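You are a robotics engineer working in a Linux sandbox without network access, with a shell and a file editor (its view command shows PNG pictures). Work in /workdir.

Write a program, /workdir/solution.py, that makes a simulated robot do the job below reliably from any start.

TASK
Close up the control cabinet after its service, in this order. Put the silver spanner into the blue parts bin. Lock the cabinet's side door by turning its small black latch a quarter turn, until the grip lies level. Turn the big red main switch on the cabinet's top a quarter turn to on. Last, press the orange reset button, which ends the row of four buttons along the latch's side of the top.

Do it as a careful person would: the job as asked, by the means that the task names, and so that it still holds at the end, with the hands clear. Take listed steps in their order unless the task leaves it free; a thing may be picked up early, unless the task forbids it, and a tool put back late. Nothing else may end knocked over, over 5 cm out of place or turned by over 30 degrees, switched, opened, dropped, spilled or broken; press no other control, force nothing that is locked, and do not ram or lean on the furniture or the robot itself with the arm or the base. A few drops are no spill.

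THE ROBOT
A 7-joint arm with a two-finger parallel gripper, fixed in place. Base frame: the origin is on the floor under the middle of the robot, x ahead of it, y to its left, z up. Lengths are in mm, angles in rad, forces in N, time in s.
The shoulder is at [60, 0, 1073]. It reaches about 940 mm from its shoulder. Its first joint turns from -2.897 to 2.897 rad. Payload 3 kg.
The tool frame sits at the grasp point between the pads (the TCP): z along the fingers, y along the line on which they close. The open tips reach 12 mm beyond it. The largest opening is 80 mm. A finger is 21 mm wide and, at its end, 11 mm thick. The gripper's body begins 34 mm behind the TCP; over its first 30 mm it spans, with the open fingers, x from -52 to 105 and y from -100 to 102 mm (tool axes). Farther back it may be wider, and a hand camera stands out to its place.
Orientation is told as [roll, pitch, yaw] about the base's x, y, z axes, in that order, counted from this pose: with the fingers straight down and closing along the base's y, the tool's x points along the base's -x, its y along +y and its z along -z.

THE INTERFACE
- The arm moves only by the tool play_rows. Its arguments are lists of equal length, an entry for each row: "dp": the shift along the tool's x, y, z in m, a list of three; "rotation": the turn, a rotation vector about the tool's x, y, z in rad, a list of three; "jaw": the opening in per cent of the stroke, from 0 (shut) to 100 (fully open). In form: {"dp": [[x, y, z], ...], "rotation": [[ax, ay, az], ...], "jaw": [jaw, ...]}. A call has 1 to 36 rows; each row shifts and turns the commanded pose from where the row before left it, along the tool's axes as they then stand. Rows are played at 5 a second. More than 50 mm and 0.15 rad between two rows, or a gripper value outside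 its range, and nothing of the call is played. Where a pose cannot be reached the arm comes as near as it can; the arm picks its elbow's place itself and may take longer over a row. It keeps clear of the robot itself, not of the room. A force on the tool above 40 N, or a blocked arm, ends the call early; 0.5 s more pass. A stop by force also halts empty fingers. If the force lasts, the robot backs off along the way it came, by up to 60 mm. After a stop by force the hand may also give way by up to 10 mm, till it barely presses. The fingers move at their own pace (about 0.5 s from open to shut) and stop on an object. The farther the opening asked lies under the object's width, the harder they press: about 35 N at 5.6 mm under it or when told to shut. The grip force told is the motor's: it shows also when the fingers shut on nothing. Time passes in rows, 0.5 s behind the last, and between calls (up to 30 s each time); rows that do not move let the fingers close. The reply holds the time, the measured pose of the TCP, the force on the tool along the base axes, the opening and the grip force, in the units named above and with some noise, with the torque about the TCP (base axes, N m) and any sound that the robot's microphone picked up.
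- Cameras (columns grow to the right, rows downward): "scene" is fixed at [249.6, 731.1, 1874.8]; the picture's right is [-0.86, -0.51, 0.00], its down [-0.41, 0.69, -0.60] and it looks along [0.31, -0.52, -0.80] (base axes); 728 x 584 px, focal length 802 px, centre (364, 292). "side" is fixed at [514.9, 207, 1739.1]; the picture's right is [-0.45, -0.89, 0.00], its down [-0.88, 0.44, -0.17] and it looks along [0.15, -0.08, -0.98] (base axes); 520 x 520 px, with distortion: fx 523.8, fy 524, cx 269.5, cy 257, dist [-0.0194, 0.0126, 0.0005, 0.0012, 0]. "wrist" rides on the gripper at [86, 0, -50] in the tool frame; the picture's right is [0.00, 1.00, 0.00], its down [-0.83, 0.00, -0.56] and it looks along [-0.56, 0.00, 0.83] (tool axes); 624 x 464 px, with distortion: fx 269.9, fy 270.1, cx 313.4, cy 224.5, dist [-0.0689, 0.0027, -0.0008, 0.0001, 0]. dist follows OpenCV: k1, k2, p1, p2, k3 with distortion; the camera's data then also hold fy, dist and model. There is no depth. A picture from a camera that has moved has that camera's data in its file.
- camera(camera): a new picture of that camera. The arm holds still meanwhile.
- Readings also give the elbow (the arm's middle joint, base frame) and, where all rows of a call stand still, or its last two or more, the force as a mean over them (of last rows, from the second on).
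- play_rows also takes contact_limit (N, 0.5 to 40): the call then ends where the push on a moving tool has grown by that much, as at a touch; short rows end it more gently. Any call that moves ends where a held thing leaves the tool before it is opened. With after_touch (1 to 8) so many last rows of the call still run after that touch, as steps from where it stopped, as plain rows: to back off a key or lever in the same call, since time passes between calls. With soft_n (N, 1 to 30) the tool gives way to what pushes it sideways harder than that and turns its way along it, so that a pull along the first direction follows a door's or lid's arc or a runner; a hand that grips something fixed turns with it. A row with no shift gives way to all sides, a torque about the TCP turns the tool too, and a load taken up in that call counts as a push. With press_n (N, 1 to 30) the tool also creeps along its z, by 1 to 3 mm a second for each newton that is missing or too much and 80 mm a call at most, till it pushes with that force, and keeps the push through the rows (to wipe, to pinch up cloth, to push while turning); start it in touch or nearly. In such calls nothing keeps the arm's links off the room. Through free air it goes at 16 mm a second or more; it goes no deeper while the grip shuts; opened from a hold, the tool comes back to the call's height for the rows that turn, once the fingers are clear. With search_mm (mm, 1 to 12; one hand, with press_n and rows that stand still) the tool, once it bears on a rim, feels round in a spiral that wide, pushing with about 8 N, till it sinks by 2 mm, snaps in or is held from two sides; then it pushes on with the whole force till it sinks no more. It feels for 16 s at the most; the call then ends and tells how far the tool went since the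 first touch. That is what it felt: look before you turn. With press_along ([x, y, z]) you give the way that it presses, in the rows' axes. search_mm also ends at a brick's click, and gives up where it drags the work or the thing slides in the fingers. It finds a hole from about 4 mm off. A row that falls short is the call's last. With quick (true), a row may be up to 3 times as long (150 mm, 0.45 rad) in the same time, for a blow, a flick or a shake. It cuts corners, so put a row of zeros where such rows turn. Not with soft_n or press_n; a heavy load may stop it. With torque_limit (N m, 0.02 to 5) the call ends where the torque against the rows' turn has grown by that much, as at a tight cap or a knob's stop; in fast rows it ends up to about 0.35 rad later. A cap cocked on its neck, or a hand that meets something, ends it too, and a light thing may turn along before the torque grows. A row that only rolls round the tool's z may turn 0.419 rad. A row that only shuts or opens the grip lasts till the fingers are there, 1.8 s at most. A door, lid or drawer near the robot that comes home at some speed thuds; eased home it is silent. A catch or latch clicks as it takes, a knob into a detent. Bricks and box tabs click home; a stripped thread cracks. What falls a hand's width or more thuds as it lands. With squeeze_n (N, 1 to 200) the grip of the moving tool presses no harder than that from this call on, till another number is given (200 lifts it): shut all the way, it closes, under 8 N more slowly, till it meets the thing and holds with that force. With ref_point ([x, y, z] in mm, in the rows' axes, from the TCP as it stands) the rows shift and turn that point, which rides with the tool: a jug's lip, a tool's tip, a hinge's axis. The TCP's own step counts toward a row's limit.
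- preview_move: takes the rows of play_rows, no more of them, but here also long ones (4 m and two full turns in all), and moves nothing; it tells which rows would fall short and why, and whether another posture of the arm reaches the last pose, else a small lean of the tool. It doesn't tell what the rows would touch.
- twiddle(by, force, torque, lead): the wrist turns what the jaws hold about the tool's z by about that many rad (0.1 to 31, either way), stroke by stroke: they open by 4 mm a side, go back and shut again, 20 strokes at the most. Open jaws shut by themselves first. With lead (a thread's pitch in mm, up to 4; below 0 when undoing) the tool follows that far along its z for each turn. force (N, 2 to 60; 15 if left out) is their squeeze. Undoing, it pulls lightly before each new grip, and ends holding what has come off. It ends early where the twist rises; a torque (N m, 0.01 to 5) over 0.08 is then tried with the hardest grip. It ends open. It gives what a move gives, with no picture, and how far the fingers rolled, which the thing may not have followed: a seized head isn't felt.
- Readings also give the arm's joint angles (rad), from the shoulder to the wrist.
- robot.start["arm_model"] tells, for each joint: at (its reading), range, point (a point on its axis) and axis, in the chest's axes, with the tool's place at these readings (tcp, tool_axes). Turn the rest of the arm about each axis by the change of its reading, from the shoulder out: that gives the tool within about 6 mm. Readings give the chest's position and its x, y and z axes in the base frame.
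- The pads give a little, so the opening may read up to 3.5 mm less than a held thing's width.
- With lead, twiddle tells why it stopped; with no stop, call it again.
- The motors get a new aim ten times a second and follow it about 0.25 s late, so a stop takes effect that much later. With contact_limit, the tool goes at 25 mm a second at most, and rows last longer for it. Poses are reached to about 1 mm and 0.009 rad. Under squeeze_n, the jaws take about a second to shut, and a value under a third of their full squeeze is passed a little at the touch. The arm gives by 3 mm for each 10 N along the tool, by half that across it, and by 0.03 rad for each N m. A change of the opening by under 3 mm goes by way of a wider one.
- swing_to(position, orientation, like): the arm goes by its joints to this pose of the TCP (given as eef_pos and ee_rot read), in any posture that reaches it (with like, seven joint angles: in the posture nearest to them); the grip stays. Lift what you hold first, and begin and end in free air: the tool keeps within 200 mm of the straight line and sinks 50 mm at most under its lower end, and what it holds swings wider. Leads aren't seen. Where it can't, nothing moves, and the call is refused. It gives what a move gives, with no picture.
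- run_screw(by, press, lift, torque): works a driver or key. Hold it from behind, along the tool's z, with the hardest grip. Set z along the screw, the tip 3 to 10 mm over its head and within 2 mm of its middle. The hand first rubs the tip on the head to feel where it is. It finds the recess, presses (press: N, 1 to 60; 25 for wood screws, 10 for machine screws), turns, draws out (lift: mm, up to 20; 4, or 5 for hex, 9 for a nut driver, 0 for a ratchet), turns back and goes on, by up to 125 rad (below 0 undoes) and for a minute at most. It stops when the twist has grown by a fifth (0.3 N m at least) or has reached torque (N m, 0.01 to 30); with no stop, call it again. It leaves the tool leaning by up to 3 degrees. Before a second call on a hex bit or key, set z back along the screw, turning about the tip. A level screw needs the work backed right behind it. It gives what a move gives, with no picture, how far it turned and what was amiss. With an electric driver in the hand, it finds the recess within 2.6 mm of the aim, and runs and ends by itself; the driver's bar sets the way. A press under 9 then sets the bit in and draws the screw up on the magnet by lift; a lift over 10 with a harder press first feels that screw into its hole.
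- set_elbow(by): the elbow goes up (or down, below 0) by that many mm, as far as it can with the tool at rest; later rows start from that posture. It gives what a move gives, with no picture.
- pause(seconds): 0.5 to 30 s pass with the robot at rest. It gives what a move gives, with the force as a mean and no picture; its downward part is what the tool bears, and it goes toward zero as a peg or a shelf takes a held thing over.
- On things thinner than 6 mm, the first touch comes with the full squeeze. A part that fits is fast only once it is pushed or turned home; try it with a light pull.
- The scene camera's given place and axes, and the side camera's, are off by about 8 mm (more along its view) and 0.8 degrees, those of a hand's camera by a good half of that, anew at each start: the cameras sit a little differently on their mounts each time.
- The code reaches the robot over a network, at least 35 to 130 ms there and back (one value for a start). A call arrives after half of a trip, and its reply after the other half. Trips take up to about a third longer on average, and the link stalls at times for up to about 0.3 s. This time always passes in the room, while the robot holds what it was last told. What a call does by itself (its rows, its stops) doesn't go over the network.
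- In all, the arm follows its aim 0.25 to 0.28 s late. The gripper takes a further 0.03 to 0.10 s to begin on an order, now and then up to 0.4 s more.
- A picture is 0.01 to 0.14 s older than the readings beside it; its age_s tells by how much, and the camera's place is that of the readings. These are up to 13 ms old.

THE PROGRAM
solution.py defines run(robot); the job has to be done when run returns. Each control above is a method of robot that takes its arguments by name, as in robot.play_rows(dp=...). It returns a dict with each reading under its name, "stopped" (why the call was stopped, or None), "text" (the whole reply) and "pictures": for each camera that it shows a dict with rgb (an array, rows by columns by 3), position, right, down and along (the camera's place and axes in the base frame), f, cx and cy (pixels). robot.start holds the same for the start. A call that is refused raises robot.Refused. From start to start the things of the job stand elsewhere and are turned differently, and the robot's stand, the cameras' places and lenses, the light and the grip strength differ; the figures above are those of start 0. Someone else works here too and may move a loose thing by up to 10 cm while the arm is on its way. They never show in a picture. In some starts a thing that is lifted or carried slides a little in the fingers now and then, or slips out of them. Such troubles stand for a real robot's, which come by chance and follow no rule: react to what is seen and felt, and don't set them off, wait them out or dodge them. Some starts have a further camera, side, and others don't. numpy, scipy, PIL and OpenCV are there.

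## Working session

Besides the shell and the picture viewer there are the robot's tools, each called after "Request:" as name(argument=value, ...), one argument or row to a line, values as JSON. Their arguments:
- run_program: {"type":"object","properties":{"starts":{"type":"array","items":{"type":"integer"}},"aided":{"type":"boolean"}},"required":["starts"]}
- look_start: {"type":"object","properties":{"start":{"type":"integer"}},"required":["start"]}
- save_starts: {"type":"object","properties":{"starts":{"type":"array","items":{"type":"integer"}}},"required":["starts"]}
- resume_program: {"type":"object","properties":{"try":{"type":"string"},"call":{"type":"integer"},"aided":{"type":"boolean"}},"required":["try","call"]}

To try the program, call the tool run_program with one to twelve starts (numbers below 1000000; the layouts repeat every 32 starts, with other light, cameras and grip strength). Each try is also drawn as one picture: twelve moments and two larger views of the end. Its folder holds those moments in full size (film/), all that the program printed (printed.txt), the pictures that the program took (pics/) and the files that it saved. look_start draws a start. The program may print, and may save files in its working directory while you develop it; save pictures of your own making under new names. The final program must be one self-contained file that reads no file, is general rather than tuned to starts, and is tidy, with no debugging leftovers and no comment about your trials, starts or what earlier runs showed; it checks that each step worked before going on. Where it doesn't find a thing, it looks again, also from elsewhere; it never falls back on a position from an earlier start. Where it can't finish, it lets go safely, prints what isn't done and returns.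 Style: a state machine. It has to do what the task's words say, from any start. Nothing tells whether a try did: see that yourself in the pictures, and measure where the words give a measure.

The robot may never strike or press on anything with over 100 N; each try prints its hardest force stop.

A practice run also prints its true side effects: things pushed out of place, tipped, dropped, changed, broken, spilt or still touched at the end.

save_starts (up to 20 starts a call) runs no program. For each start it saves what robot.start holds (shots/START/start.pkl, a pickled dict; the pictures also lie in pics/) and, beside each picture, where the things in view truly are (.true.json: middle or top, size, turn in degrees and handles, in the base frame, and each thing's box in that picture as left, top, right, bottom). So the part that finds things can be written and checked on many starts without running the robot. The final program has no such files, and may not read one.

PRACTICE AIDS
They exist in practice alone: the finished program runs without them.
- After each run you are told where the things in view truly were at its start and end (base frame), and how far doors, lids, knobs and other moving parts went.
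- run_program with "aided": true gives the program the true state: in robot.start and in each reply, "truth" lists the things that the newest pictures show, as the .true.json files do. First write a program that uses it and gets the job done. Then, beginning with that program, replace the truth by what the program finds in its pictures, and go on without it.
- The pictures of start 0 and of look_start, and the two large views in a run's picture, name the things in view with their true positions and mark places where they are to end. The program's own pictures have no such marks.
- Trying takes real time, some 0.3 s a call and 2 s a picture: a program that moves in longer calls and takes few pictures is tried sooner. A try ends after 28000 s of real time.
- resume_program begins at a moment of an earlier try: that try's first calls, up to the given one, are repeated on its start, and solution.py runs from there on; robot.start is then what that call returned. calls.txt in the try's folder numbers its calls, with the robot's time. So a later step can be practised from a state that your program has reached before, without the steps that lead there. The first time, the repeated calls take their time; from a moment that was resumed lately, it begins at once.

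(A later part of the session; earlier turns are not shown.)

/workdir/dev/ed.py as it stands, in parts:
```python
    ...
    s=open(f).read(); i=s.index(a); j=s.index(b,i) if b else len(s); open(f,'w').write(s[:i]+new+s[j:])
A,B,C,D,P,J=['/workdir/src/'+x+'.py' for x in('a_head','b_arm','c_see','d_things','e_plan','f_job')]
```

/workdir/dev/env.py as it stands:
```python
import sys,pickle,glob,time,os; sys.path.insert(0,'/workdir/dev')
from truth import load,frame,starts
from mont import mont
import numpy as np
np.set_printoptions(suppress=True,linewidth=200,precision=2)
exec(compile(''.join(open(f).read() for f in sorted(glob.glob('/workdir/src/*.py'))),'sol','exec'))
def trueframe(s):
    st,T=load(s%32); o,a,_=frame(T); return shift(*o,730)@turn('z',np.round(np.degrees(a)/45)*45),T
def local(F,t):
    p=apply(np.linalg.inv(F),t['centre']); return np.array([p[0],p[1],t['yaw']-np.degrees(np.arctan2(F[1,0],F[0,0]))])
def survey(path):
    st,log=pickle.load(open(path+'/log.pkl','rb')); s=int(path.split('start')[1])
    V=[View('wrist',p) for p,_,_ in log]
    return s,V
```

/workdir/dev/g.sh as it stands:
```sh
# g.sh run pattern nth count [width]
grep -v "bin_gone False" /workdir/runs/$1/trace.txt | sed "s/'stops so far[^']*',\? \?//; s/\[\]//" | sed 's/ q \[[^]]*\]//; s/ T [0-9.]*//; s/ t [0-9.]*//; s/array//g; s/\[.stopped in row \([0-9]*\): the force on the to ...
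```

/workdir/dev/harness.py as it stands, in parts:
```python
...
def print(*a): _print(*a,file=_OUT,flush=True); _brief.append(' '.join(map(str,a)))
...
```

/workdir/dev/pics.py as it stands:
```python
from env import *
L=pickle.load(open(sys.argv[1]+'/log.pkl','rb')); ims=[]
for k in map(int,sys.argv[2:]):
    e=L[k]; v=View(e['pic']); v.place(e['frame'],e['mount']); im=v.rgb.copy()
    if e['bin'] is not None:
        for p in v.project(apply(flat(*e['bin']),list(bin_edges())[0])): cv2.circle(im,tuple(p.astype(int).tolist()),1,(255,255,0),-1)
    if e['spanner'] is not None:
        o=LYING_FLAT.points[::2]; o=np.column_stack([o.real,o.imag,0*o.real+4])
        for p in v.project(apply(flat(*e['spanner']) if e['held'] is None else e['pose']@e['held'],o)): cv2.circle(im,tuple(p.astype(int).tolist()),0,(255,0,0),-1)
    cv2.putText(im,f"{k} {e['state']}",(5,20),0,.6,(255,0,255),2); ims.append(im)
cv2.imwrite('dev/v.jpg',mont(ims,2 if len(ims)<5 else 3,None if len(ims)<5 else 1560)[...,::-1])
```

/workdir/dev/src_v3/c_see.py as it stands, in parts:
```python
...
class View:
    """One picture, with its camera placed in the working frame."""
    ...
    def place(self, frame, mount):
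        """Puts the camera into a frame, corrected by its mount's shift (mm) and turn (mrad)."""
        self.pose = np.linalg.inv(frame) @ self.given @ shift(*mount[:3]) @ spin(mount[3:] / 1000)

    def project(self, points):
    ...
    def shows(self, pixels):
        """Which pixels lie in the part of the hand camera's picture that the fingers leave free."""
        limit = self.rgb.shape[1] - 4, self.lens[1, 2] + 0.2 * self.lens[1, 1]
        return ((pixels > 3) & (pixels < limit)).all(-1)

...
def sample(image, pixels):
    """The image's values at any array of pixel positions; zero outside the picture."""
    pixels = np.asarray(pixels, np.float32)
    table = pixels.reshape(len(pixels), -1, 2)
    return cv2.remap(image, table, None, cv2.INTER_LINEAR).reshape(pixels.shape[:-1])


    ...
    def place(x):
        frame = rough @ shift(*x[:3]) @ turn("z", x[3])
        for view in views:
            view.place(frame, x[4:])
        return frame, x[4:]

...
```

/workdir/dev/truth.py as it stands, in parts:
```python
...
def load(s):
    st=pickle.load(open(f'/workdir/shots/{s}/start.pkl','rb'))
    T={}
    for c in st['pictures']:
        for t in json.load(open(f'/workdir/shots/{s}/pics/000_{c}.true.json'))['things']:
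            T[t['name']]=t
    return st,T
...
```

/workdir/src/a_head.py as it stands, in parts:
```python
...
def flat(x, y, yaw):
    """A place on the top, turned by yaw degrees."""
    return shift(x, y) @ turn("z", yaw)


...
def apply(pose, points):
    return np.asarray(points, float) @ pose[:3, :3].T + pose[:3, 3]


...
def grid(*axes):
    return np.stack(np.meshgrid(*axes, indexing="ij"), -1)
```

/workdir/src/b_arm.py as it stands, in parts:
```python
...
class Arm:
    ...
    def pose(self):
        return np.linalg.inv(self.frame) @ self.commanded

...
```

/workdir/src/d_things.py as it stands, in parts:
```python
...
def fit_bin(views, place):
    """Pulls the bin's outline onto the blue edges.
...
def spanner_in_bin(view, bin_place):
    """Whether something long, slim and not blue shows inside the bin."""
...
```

Request:
run_program(
  starts=[13,21,4,6],
  aided=true,
)

```text
start 13: the program ran to its end; ended at 460 s after 298 calls; force stops 0; side effects: none; picture: runs/027_start13/film.png
truly, at the start (base frame, mm): spanner middle [773.0, -58.0, 734.0], turned 152.0 degrees; parts bin middle [899.0, 118.0, 792.0], turned -46.0 degrees; cabinet latch middle [498.0, -90.0, 602.0], turned to 0.0 degrees (shut 0.0, open 90.0); main switch middle [623.0, -177.0, 753.0], turned to 0.0 degrees (shut 0.0, open 90.0); reset button middle [530.0, -137.0, 743.0], slid to -0.0 (shut 0.0, open 4.0); belt stop button middle [561.0, -106.0, 738.0], slid to -0.0 (shut 0.0, open 4.0); belt back button middle [597.0, -70.0, 738.0], slid to -0.0 (shut 0.0, open 4.0); belt start button middle [632.0, -35.0, 738.0], slid to -0.0 (shut 0.0, open 4.0)
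truly, at the end (base frame, mm): spanner middle [731.0, -106.0, 734.0], turned 162.0 degrees; parts bin middle [899.0, 118.0, 792.0], turned -46.0 degrees; cabinet latch middle [498.0, -90.0, 602.0], turned to 0.0 degrees (shut 0.0, open 90.0); main switch middle [623.0, -177.0, 753.0], turned to 0.0 degrees (shut 0.0, open 90.0); reset button middle [530.0, -137.0, 743.0], slid to -0.0 (shut 0.0, open 4.0); lift up button middle [767.0, -169.0, 738.0], slid to -0.0 (shut 0.0, open 4.0); lift down button middle [731.0, -205.0, 738.0], slid to -0.0 (shut 0.0, open 4.0); belt start button middle [632.0, -35.0, 738.0], slid to -0.0 (shut 0.0, open 4.0); belt back button middle [597.0, -70.0, 738.0], slid to -0.0 (shut 0.0, open 4.0); vacuum off button middle [696.0, -240.0, 738.0], slid to -0.0 (shut 0.0, open 4.0); belt stop button middle [561.0, -106.0, 738.0], slid to -0.0 (shut 0.0, open 4.0); vacuum on button middle [665.0, -271.0, 743.0], slid to -0.0 (shut 0.0, open 4.0); control pendant middle [529.0, -264.0, 602.0], turned -45.0 degrees
truly, parts that move: cabinet latch turns from 0 (shut) to 90 (open) degrees: 0 at the start, 0 to 0 on the way, 0 at the end; main switch turns from 0 (shut) to 90 (open) degrees: 0 at the start, 0 to 0 on the way, 0 at the end; reset button slides from 0 (shut) to 4 (open) mm: -0 at the start, -0 to -0 on the way, -0 at the end; belt stop button slides from 0 (shut) to 4 (open) mm: -0 at the start, -0 to -0 on the way, -0 at the end; belt back button slides from 0 (shut) to 4 (open) mm: -0 at the start, -0 to -0 on the way, -0 at the end; belt start button slides from 0 (shut) to 4 (open) mm: -0 at the start, -0 to -0 on the way, -0 at the end; vacuum on button slides from 0 (shut) to 4 (open) mm: -0 at the start, -0 to -0 on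 the way, -0 at the end; vacuum off button slides from 0 (shut) to 4 (open) mm: -0 at the start, -0 to -0 on the way, -0 at the end
.. DRAG [ner29] CHOOSE GRASP <l0 LOST100> <l20 LOST20> <l10 ok> <l0 LOST20> <l20 LOST20> <l10 ok> <l0 ok> <l20 ok> <l10 ok> <l0 ok> <l20 LOST20> <l10 ok> <l0 ok> <l20 ok> <l10 ok> <l0 ok> <l20 ok> <l10 LOST100> The cabinet is closed up.

start 21: the program ran to its end; ended at 428 s after 286 calls; force stops 0; side effects: none; picture: runs/027_start21/film.png
truly, at the start (base frame, mm): spanner middle [657.0, 387.0, 734.0], turned 33.0 degrees; parts bin middle [615.0, 652.0, 792.0], turned 12.0 degrees; cabinet latch middle [516.0, 188.0, 602.0], turned to 0.0 degrees (shut 0.0, open 90.0); main switch middle [666.0, 215.0, 753.0], turned to 0.0 degrees (shut 0.0, open 90.0); reset button middle [572.0, 178.0, 743.0], slid to -0.0 (shut 0.0, open 4.0)
truly, at the end (base frame, mm): spanner middle [651.0, 400.0, 734.0], turned 49.0 degrees; parts bin middle [615.0, 652.0, 792.0], turned 12.0 degrees; cabinet latch middle [516.0, 188.0, 602.0], turned to 0.0 degrees (shut 0.0, open 90.0); main switch middle [666.0, 215.0, 753.0], turned to 0.0 degrees (shut 0.0, open 90.0); reset button middle [572.0, 178.0, 743.0], slid to -0.0 (shut 0.0, open 4.0); belt start button middle [572.0, 322.0, 738.0], slid to -0.0 (shut 0.0, open 4.0); lift up button middle [762.0, 322.0, 738.0], slid to -0.0 (shut 0.0, open 4.0); belt back button middle [572.0, 272.0, 738.0], slid to -0.0 (shut 0.0, open 4.0); lift down button middle [762.0, 272.0, 738.0], slid to -0.0 (shut 0.0, open 4.0); belt stop button middle [572.0, 222.0, 738.0], slid to -0.0 (shut 0.0, open 4.0); vacuum off button middle [762.0, 222.0, 738.0], slid to -0.0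 (shut 0.0, open 4.0); vacuum on button middle [762.0, 178.0, 743.0], slid to -0.0 (shut 0.0, open 4.0); control pendant middle [661.0, 88.0, 602.0], turned 0.0 degrees; pendant power button middle [783.0, 66.0, 667.0], slid to -0.0 (shut 0.0, open 3.0); control cabinet door middle [523.0, 455.0, 397.0], turned to 0.0 degrees (shut 0.0, open 110.0); emergency stop middle [783.0, 44.0, 613.0], slid to 0.0 (shut 0.0, open 7.0)
truly, parts that move: cabinet latch turns from 0 (shut) to 90 (open) degrees: 0 at the start, 0 to 0 on the way, 0 at the end; main switch turns from 0 (shut) to 90 (open) degrees: 0 at the start, 0 to 0 on the way, 0 at the end; reset button slides from 0 (shut) to 4 (open) mm: -0 at the start, -0 to -0 on the way, -0 at the end; vacuum off button slides from 0 (shut) to 4 (open) mm: -0 at the start, -0 to -0 on the way, -0 at the end; vacuum on button slides from 0 (shut) to 4 (open) mm: -0 at the start, -0 to -0 on the way, -0 at the end; lift down button slides from 0 (shut) to 4 (open) mm: -0 at the start, -0 to -0 on the way, -0 at the end; belt stop button slides from 0 (shut) to 4 (open) mm: -0 at the start, -0 to -0 on the way, -0 at the end; belt back button slides from 0 (shut) to 4 (open) mm: -0 at the start, -0 to -0 on the way, -0 at the end
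.. GRASP <l0 ok> <l20 LOST20> <l10 ok> <l0 ok> <l20 ok> <l10 ok> <l0 ok> <l20 ok> <l10 ok> <l0 ok> <l20 ok> <l10 LOST60> <l0 ok> <l20 ok> <l10 ok> <l0 ok> <l20 ok> <l10 ok> The cabinet is closed up.

start 4: the program ran to its end; ended at 477 s after 308 calls; force stops 0; side effects: parts bin was pushed out of place; picture: runs/027_start4/film.png
truly, at the start (base frame, mm): spanner middle [465.0, 660.0, 734.0], turned 0.0 degrees; parts bin middle [422.0, 835.0, 792.0], turned 6.0 degrees; cabinet latch middle [266.0, 438.0, 602.0], turned to 0.0 degrees (shut 0.0, open 90.0); main switch middle [416.0, 465.0, 753.0], turned to 0.0 degrees (shut 0.0, open 90.0); reset button middle [322.0, 428.0, 743.0], slid to -0.0 (shut 0.0, open 4.0)
truly, at the end (base frame, mm): spanner middle [463.0, 675.0, 734.0], turned 12.0 degrees; parts bin middle [409.0, 894.0, 792.0], turned 6.0 degrees; cabinet latch middle [266.0, 438.0, 602.0], turned to 0.0 degrees (shut 0.0, open 90.0); main switch middle [416.0, 465.0, 753.0], turned to 0.0 degrees (shut 0.0, open 90.0); reset button middle [322.0, 428.0, 743.0], slid to -0.0 (shut 0.0, open 4.0); lift up button middle [512.0, 572.0, 738.0], slid to -0.0 (shut 0.0, open 4.0); lift down button middle [512.0, 522.0, 738.0], slid to -0.0 (shut 0.0, open 4.0); belt start button middle [322.0, 572.0, 738.0], slid to -0.0 (shut 0.0, open 4.0); vacuum off button middle [512.0, 472.0, 738.0], slid to -0.0 (shut 0.0, open 4.0); belt back button middle [322.0, 522.0, 738.0], slid to -0.0 (shut 0.0, open 4.0); belt stop button middle [322.0, 472.0, 738.0], slid to -0.0 (shut 0.0, open 4.0); vacuum on button middle [512.0, 428.0, 743.0], slid to -0.0 (shut 0.0, open 4.0); control pendant middle [411.0, 338.0, 602.0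], turned 0.0 degrees; control cabinet door middle [273.0, 705.0, 397.0], turned to 0.0 degrees (shut 0.0, open 110.0); emergency stop middle [533.0, 294.0, 613.0], slid to 0.0 (shut 0.0, open 7.0)
truly, parts that move: cabinet latch turns from 0 (shut) to 90 (open) degrees: 0 at the start, 0 to 0 on the way, 0 at the end; main switch turns from 0 (shut) to 90 (open) degrees: 0 at the start, 0 to 0 on the way, 0 at the end; reset button slides from 0 (shut) to 4 (open) mm: -0 at the start, -0 to -0 on the way, -0 at the end; belt stop button slides from 0 (shut) to 4 (open) mm: -0 at the start, -0 to -0 on the way, -0 at the end; vacuum off button slides from 0 (shut) to 4 (open) mm: -0 at the start, -0 to -0 on the way, -0 at the end; vacuum on button slides from 0 (shut) to 4 (open) mm: -0 at the start, -0 to -0 on the way, -0 at the end; belt back button slides from 0 (shut) to 4 (open) mm: -0 at the start, -0 to -0 on the way, -0 at the end; lift down button slides from 0 (shut) to 4 (open) mm: -0 at the start, -0 to -0 on the way, -0 at the end
.. SLIDE_BIN [bin61] SURVEY CHOOSE GRASP <l0 ok> <l20 ok> <l10 ok> <l0 ok> <l20 ok> <l10 ok> <l0 ok> <l20 ok> <l10 ok> <l0 ok> <l20 ok> <l10 ok> <l0 ok> <l20 ok> <l10 ok> <l0 ok> <l20 ok> <no10> The cabinet is closed up.

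start 6: the program ran to its end; ended at 395 s after 274 calls; force stops 0; side effects: none; picture: runs/027_start6/film.png
truly, at the start (base frame, mm): spanner middle [420.0, 629.0, 734.0], turned 0.0 degrees; parts bin middle [457.0, 815.0, 792.0], turned 38.0 degrees; cabinet latch middle [266.0, 438.0, 602.0], turned to 0.0 degrees (shut 0.0, open 90.0); main switch middle [416.0, 465.0, 753.0], turned to 0.0 degrees (shut 0.0, open 90.0); reset button middle [322.0, 428.0, 743.0], slid to -0.0 (shut 0.0, open 4.0)
truly, at the end (base frame, mm): spanner middle [397.0, 642.0, 734.0], turned 8.0 degrees; parts bin middle [457.0, 815.0, 792.0], turned 38.0 degrees; cabinet latch middle [266.0, 438.0, 602.0], turned to 0.0 degrees (shut 0.0, open 90.0); main switch middle [416.0, 465.0, 753.0], turned to 0.0 degrees (shut 0.0, open 90.0); reset button middle [322.0, 428.0, 743.0], slid to -0.0 (shut 0.0, open 4.0); belt start button middle [322.0, 572.0, 738.0], slid to -0.0 (shut 0.0, open 4.0); lift up button middle [512.0, 572.0, 738.0], slid to -0.0 (shut 0.0, open 4.0); belt back button middle [322.0, 522.0, 738.0], slid to -0.0 (shut 0.0, open 4.0); lift down button middle [512.0, 522.0, 738.0], slid to -0.0 (shut 0.0, open 4.0); belt stop button middle [322.0, 472.0, 738.0], slid to -0.0 (shut 0.0, open 4.0); vacuum off button middle [512.0, 472.0, 738.0], slid to -0.0 (shut 0.0, open 4.0); vacuum on button middle [512.0, 428.0, 743.0], slid to -0.0 (shut 0.0, open 4.0); control pendant middle [411.0, 338.0, 602.0], turned 0.0 degrees; pendant power button middle [533.0, 316.0, 667.0], slid to -0.0 (shut 0.0, open 3.0); control cabinet door middle [273.0, 705.0, 397.0], turned to 0.0 degrees (shut 0.0, open 110.0); emergency stop middle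 [533.0, 294.0, 613.0], slid to 0.0 (shut 0.0, open 7.0)
truly, parts that move: cabinet latch turns from 0 (shut) to 90 (open) degrees: 0 at the start, 0 to 0 on the way, 0 at the end; main switch turns from 0 (shut) to 90 (open) degrees: 0 at the start, 0 to 0 on the way, 0 at the end; reset button slides from 0 (shut) to 4 (open) mm: -0 at the start, -0 to -0 on the way, -0 at the end; belt stop button slides from 0 (shut) to 4 (open) mm: -0 at the start, -0 to -0 on the way, -0 at the end; vacuum off button slides from 0 (shut) to 4 (open) mm: -0 at the start, -0 to -0 on the way, -0 at the end; vacuum on button slides from 0 (shut) to 4 (open) mm: -0 at the start, -0 to -0 on the way, -0 at the end; belt back button slides from 0 (shut) to 4 (open) mm: -0 at the start, -0 to -0 on the way, -0 at the end; lift down button slides from 0 (shut) to 4 (open) mm: -0 at the start, -0 to -0 on the way, -0 at the end
.. DRAG [ner27] CHOOSE GRASP <l0 ok> <l20 ok> <l10 ok> <l0 ok> <l20 ok> <l10 ok> <l0 ok> <l20 ok> <l10 ok> <no0> <l20 ok> <l10 ok> <no0> <l20 ok> <l10 ok> <no0> <l20 ok> <l10 ok> The cabinet is closed up.
```

```bash
cd /workdir && sh dev/g.sh 025_start20 ^CHOOSE 1 400 200 | grep -n "plan_for\|cl.: 10\|^[A-Z]\|find_bin\|MOVED" | cut -c1-200 | head -50; echo; sh dev/g.sh 025_start27 ^CHOOSE 1 400 200 | grep -n "plan_for\|cl.: 10\|find_bin" | cut -c1-200 | head -20
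```

```text
1:CHOOSE
2: plan_for ('SLIDE_BIN', ([-39.78, 336.04, 113. ]), ([ 0., 0., -1.]), ([-105, 60, 0]))
3:SLIDE_BIN
11: play_ 17 {'cl': 10} [-142.5 397.6 113.8] F [0.0, -1.0, 3.9] open 2.8 G 14.1 MOVED parts bin [-30. 116. -1.]
13:SURVEY
15: find_bin [-69.27 397.07 -0.06]
17:CHOOSE
18: plan_for ('DRAG', ([ 4., 138., 18.]), ([ 0., 0., -1.]), ([ 0, 10, 0]))
19:DRAG
27: play_ 3 {'press_n': 6} [ 7. 146.2 17.4] F [-1.8, -1.0, 6.9] open 0.0 MOVED spanner [6. 5. 0.]
31:CHOOSE
32: plan_for ('GRASP', ([ 4.99, 145.74, 13.64]), ([-0.17, 0.02, -0.98]), None)
33:GRASP
43:STOW
48: play_ 2 [-68.9 397.1 113. ] F [0.2, 0.4, -0.2] open 39.6 MOVED spanner [ 3. 3. -95.]
49:CHECK_BIN
53:RETURN_BIN
61: play_ 17 {'cl': 10} [-71. 353.3 115.8] F [-4.7, 1.8, 2.2] open 3.1 G 15.2 TOUCH13 MOVED spanner [ 19. -79. 1.] MOVED parts bin [ 19. -79. 1.]
63:CHECK_BIN
66:RETURN_BIN
73: play_ 6 {'cl': 10} [-69.9 353.3 114.8] F [-1.1, 1.2, 1.5] open 3.1 G 14.5 TOUCH2 
75:CHECK_BIN
78:RETURN_BIN
84: play_ 6 {'cl': 10} [-66.7 352.1 115. ] F [-4.1, 1.5, 1.5] open 3.2 G 13.3 TOUCH2 
86:CHECK_BIN
89:RETURN_BIN
97: play_ 6 {'cl': 10} [-63.1 348. 113.6] F [-2.4, 2.6, 1.4] open 3.0 G 15.1 TOUCH3 
99:CHECK_BIN
102:Stopped: RETURN_BIN keeps failing. Not done: lock the door; turn the main switch on; press the reset button.

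2: plan_for ('SLIDE_BIN', ([-122.64, 295.48, 113. ]), ([-0. , 0.34, -0.94]), ([ 0, 30, 0]))
11: play_ 5 {'cl': 10} [-122.1 312. 114.1] F [1.0, -0.1, 1.6] open 3.1 G 14.2 TOUCH4 MOVED parts bin [-12. 12. 0.]
15: find_bin [-50.41 397.75 0.79]
18: plan_for ('DRAG', ([-50.06, 170.79, 18. ]), ([ 0., 0., -1.]), ([-10, -20, 0]))
31: plan_for ('GRASP', ([ -3.06, 163.57, 14.87]), ([ 0.34, 0.07, -0.94]), None)
48: find_bin [-50.18 398.17 0.61]
51: plan_for ('GRASP', ([ -6.05, 165.55, 14.87]), ([ 0.34, 0.06, -0.94]), None)
79: play_ 4 {'cl': 10} [-118.6 296.8 113.5] F [-0.9, -1.2, 0.5] open 3.6 G 14.7 MOVED spanner [ 11. -10. 0.] MOVED parts bin [ 11. -11. 1.]
80: play_ 2 {'cl': 10} [-122.2 296.5 113.6] F [-0.7, 1.3, -0.9] open 3.2 G 14.2 
91: play_ 20 {'cl': 10} [-175.1 -22.6 -142.8] F [-2.6, 0.6, 3.0] open 48.9 
```

View /workdir/runs/025_start20/film.png

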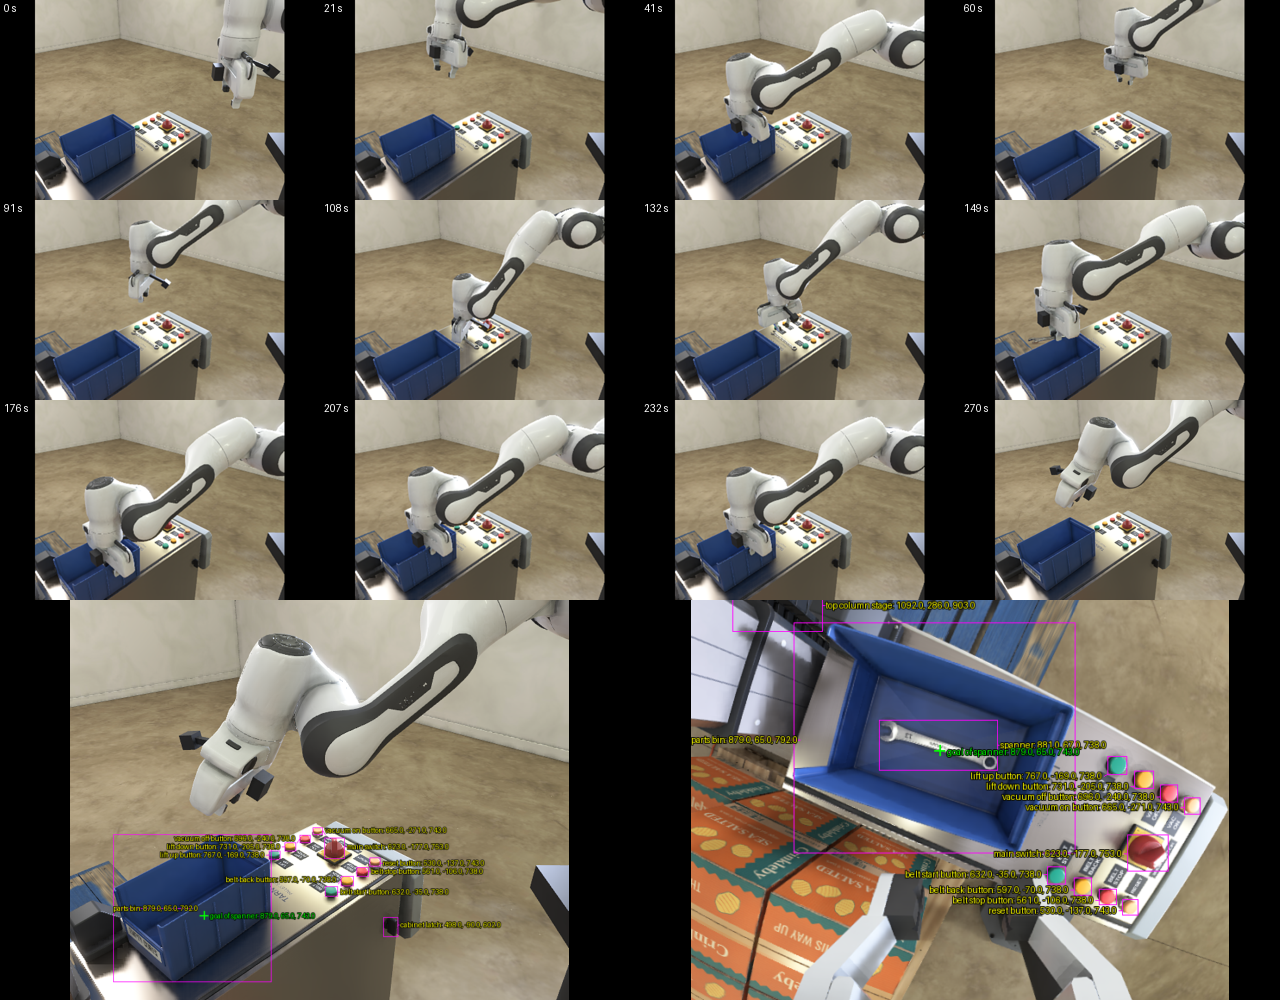

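```bash
cd /workdir && cat > dev/t8.py <<'E'
import pickle,sys
exec(''.join(open(f'/workdir/src/{f}.py').read() for f in('a_head','b_arm','c_see','d_things','e_plan')))
L=pickle.load(open('/workdir/runs/025_start20/log.pkl','rb'))
ims=[]
for k,e in enumerate(L):
    v=View(e['pic']); v.place(L[-1]['frame'],L[-1]['mount'])
    px=v.project([[100,490,0]])[0]
    if v.shows(px) and e['state'] in('SURVEY','CHECK_BIN'):
        g=grid(np.arange(0,200,0.5),np.arange(400,600,0.5),[0])[:,:,0]
        im=cv2.remap(v.rgb,v.project(g).astype(np.float32),None,cv2.INTER_CUBIC)
        im=np.ascontiguousarray(im)
        for x in range(0,200,25): cv2.line(im,(0,2*x),(6,2*x),(255,255,0)); cv2.line(im,(2*x,0),(2*x,6),(255,255,0))
        cv2.rectangle(im,(150,150),(330,330),(255,0,0))
        cv2.putText(im,f'{k} {v.pose[:3,3].round()}',(10,390),0,0.5,(0,255,0))
        ims.append(im)
print(len(ims))
ims=(ims+[ims[0]*0]*6)[:6]
cv2.imwrite('/workdir/dev/v.jpg',np.vstack([np.hstack(ims[:3]),np.hstack(ims[3:])])[...,::-1])
E
OMP_NUM_THREADS=1 python dev/t8.py
```

```text
11
```

View /workdir/dev/v.jpg

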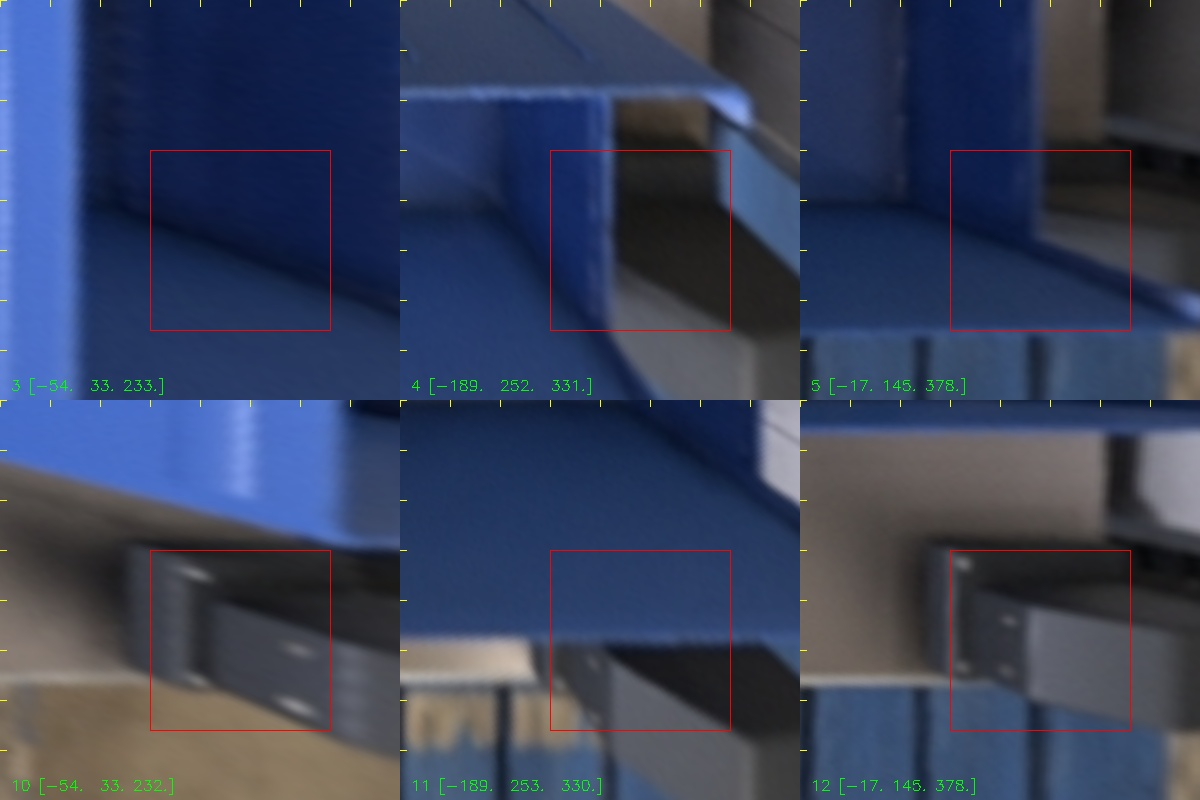

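```bash
cd /workdir && cat > dev/t9.py <<'E'
import pickle,sys
exec(''.join(open(f'/workdir/src/{f}.py').read() for f in('a_head','b_arm','c_see','d_things','e_plan')))
ims=[]
for r in sys.argv[1:]:
  L=pickle.load(open(f'/workdir/runs/{r}/log.pkl','rb'))
  for k,e in enumerate(L):
    if e['state']=='CHECK_BIN':
        v=View(e['pic']); v.place(e['frame'],e['mount'])
        place,fit,_=fit_bin([v],e['bin']); ok=spanner_in_bin(v,place)
        im=v.rgb[:300,60:560].copy(); cv2.putText(im,f'{r} {k} {fit:.2f} {ok}',(10,290),0,0.55,(0,255,0),2); ims.append(im)
print(len(ims))
ims=(ims+[ims[0]*0]*9)[:9]
cv2.imwrite('/workdir/dev/v.jpg',np.vstack([np.hstack(ims[i:i+3]) for i in(0,3,6)])[...,::-1])
E
OMP_NUM_THREADS=1 python dev/t9.py 025_start13 025_start8
```

```text
5
```

View /workdir/dev/v.jpg

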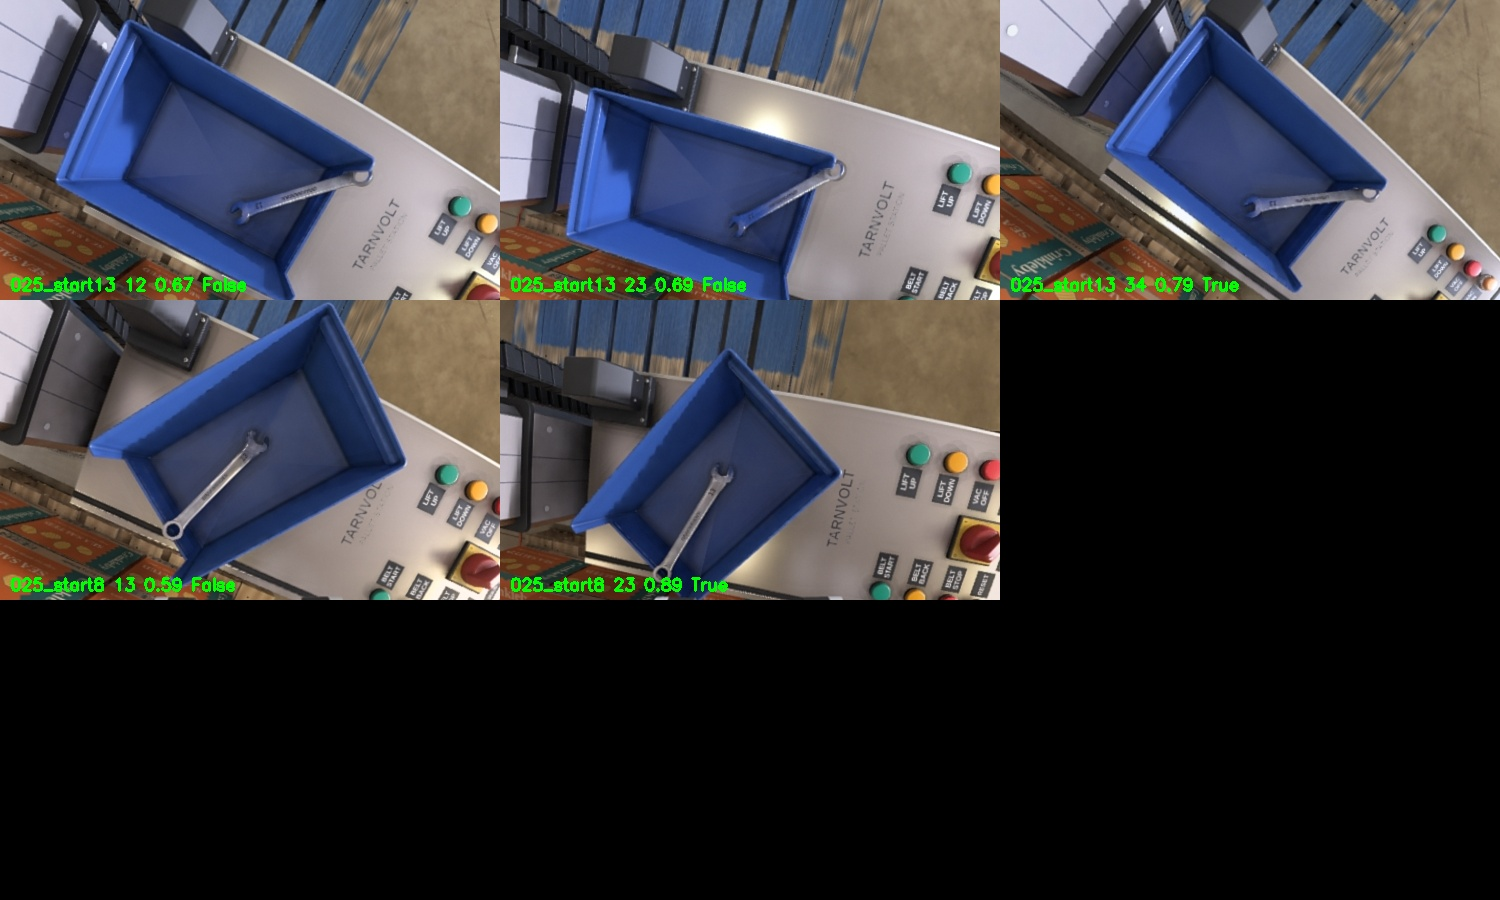

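```bash
cd /workdir && sh dev/g.sh 025_start8 ^GRASP 1 22 200; sh dev/g.sh 025_start13 ^STOW 1 8 220; grep -l "MOVED parts" runs/02[2-5]*/trace.txt | while read f; do echo $f $(awk '/^[A-Z_]+$/{s=$0} /MOVED parts/ && s!="SLIDE_BIN" && s!="RETURN_BIN"{match($0,/MOVED parts bin \[[^]]*\]/); print s, substr($0,RSTART+16,RLENGTH-16), $1, $2}' $f); done | awk 'NF>1'; python dev/pics.py runs/025_start8 10 11 12
```

```text
GRASP
 pic 9 ('spanner', ([-32., 159., 4., 0., 1.])) ('parts bin', ([ -0., 353., 62., -127., 0.]))
 find_spanner (([-32. , 156. , -1.5]), 4.0, 0.8, 0.88)
 play_ 6 {'cl': 5} [-28.3 157.5 75.5] F [-0.3, -0.1, 0.3] open 29.8 
 find_spanner (([-31. , 158. , -0.5]), 4.0, 0.76, 0.47)
 play_ 3 {'cl': 5} [-28.3 155.9 20.9] F [-0.3, 0.4, 0.4] open 29.8 
 play_ 11 {'cl': 3} [-29.1 156.7 15.5] F [-0.1, -0.4, 0.1] open 29.8 TOUCH9 
 find_spanner (([-30. , 157. , 0.5]), 4.0, 0.71, 0.33)
 play_ 2 {'squeeze_n': 14} [-28.9 156.8 15.5] F [-0.3, -0.3, 1.8] open 12.9 G 13.5 
 play_ 2 {'squeeze_n': 14} [-29. 156.8 15.5] F [-0.2, -0.4, 2.9] open 12.9 G 13.2 
STOW
 play_ 24 [-31.9 359.2 215.9] F [0.6, 0.4, -0.5] open 12.9 G 14.6 inhand [-6. -1. 10.] vs [-6. -0. 9.] tilt 51 vs 51
 pic 12 ('spanner', ([-34., 370., 210., -27., 51.])) ('parts bin', ([ -0., 353., 62., -127., 0.]))
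 play_ 3 {'cl': 4} [-33.4 358. 149.1] F [0.0, 0.1, -1.4] open 12.9 G 13.7 inhand [-7. -1. 9.] vs [-6. -0. 9.] tilt 51 vs 51
 play_ 2 [-33.3 358. 149.2] F [-0.5, -0.8, 0.3] open 40.1 MOVED spanner [ -2. 6. -102.]
CHECK_BIN
 play_ 4 [-35.2 358.9 215.9] F [-0.3, 0.1, 0.0] open 40.1 
 pic 13 ('spanner', ([-37., 375., 42., -18., 24.])) ('parts bin', ([ -0., 353., 62., -127., 0.]))
 spanner_in_bin False
SURVEY
 find_bin [ 1.19 352.16 53.53]
 find_spanner (([-30. , 269. , 144.5]), 4.0, 0.36, 0.86)
STOW
 play_ 36 [ -9.5 366.7 192.4] F [0.7, -1.5, -0.1] open 1.4 ['stopped in row 30: the held thing left the tool] inhand [-82. -26. 124.] vs [-3. 1. 8.] tilt 36 vs 17
CHECK_BIN
 pic 12 ('spanner', ([ -2., 322., 48., 138., 36.])) ('parts bin', ([-15., 406., 62., -1., 0.]))
 spanner_in_bin False
SURVEY
 find_bin [-14.94 405.24 178.85]
 find_spanner (([-100., 376., 90.]), 4.0, 0.38, 0.84)
runs/024_start29/trace.txt DRAG [26. 15. 0.] play_ 5
runs/025_start8/trace.txt DRAG [ 23. -19. 0.] play_ 5
```

View /workdir/dev/v.jpg

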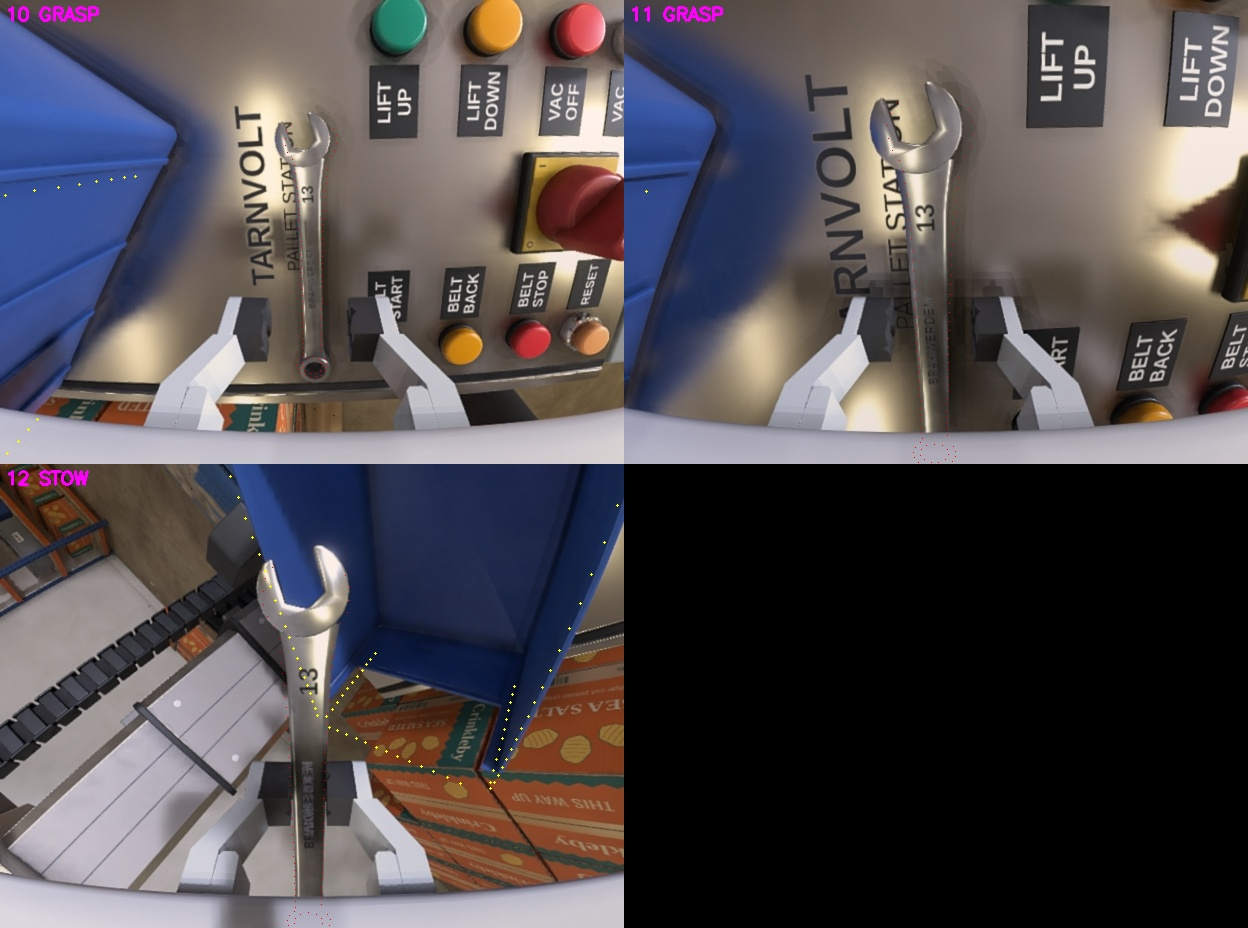

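```bash
cd /workdir && cat > dev/t10.py <<'E'
import pickle,sys,glob
exec(''.join(open(f'/workdir/src/{f}.py').read() for f in('a_head','b_arm','c_see','d_things','e_plan')))
res={1:[],-1:[]}; ims=[]
for r in sorted(glob.glob('/workdir/runs/025_*')):
  L=pickle.load(open(f'{r}/log.pkl','rb'))
  for k,e in enumerate(L):
    if e['state'] in('CHECK_BIN','SURVEY','STOW') and 'parts bin' in e['truth']:
        F=L[-1]['frame']; v=View(e['pic']); v.place(F,L[-1]['mount']); t=e['truth']['parts bin']
        c=apply(np.linalg.inv(F),t['centre']); P=flat(c[0],c[1],t['yaw']-np.degrees(np.arctan2(F[1,0],F[0,0])))
        eye=apply(np.linalg.inv(P),v.pose[:3,3])
        for s in(1,-1):
            if eye[1]*s<60:
                hs=np.arange(30,140,1.); pts=grid(np.arange(-40,41,10.),[0],hs)[:,0]; pts[...,1]=s*(112+5.5*pts[...,2]/125)
                px=v.project(apply(P,pts))
                if v.shows(px).all():
                    b=sample(v.blue,px).mean(0); d=b[:-4]-b[4:]; res[s].append((int(hs[d.argmax()+2]),int(110-eye[1]*s)))
for s in res: print(s,sorted(res[s],key=lambda a:a[1]))
E
OMP_NUM_THREADS=1 python dev/t10.py
```

```text
1 [(119, 62), (126, 69), (126, 70), (127, 76), (128, 76), (126, 77), (127, 78), (126, 78), (125, 84), (127, 89), (127, 89), (123, 93), (127, 97), (126, 100), (127, 116), (125, 131), (125, 131), (125, 131), (125, 132), (125, 136), (125, 141), (125, 142), (124, 142), (126, 143), (120, 168), (121, 181), (125, 185), (125, 207), (122, 207), (127, 227), (125, 242), (125, 254), (125, 261), (125, 263), (127, 264), (126, 266), (126, 267), (126, 269), (125, 298), (125, 298), (125, 306), (126, 306), (126, 311), (125, 312), (125, 312), (126, 334)]
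-1 [(79, 51), (75, 66), (75, 77), (75, 78), (71, 101), (69, 103), (72, 119), (76, 122), (71, 135), (71, 141), (70, 141), (71, 141), (71, 142), (71, 142), (71, 143), (70, 143), (72, 149), (72, 150), (71, 157), (65, 177), (73, 195), (69, 220), (71, 226), (71, 246), (71, 246), (72, 249), (70, 255), (71, 256), (69, 262), (70, 263), (70, 263), (74, 284), (74, 292), (70, 303), (72, 325)]
```

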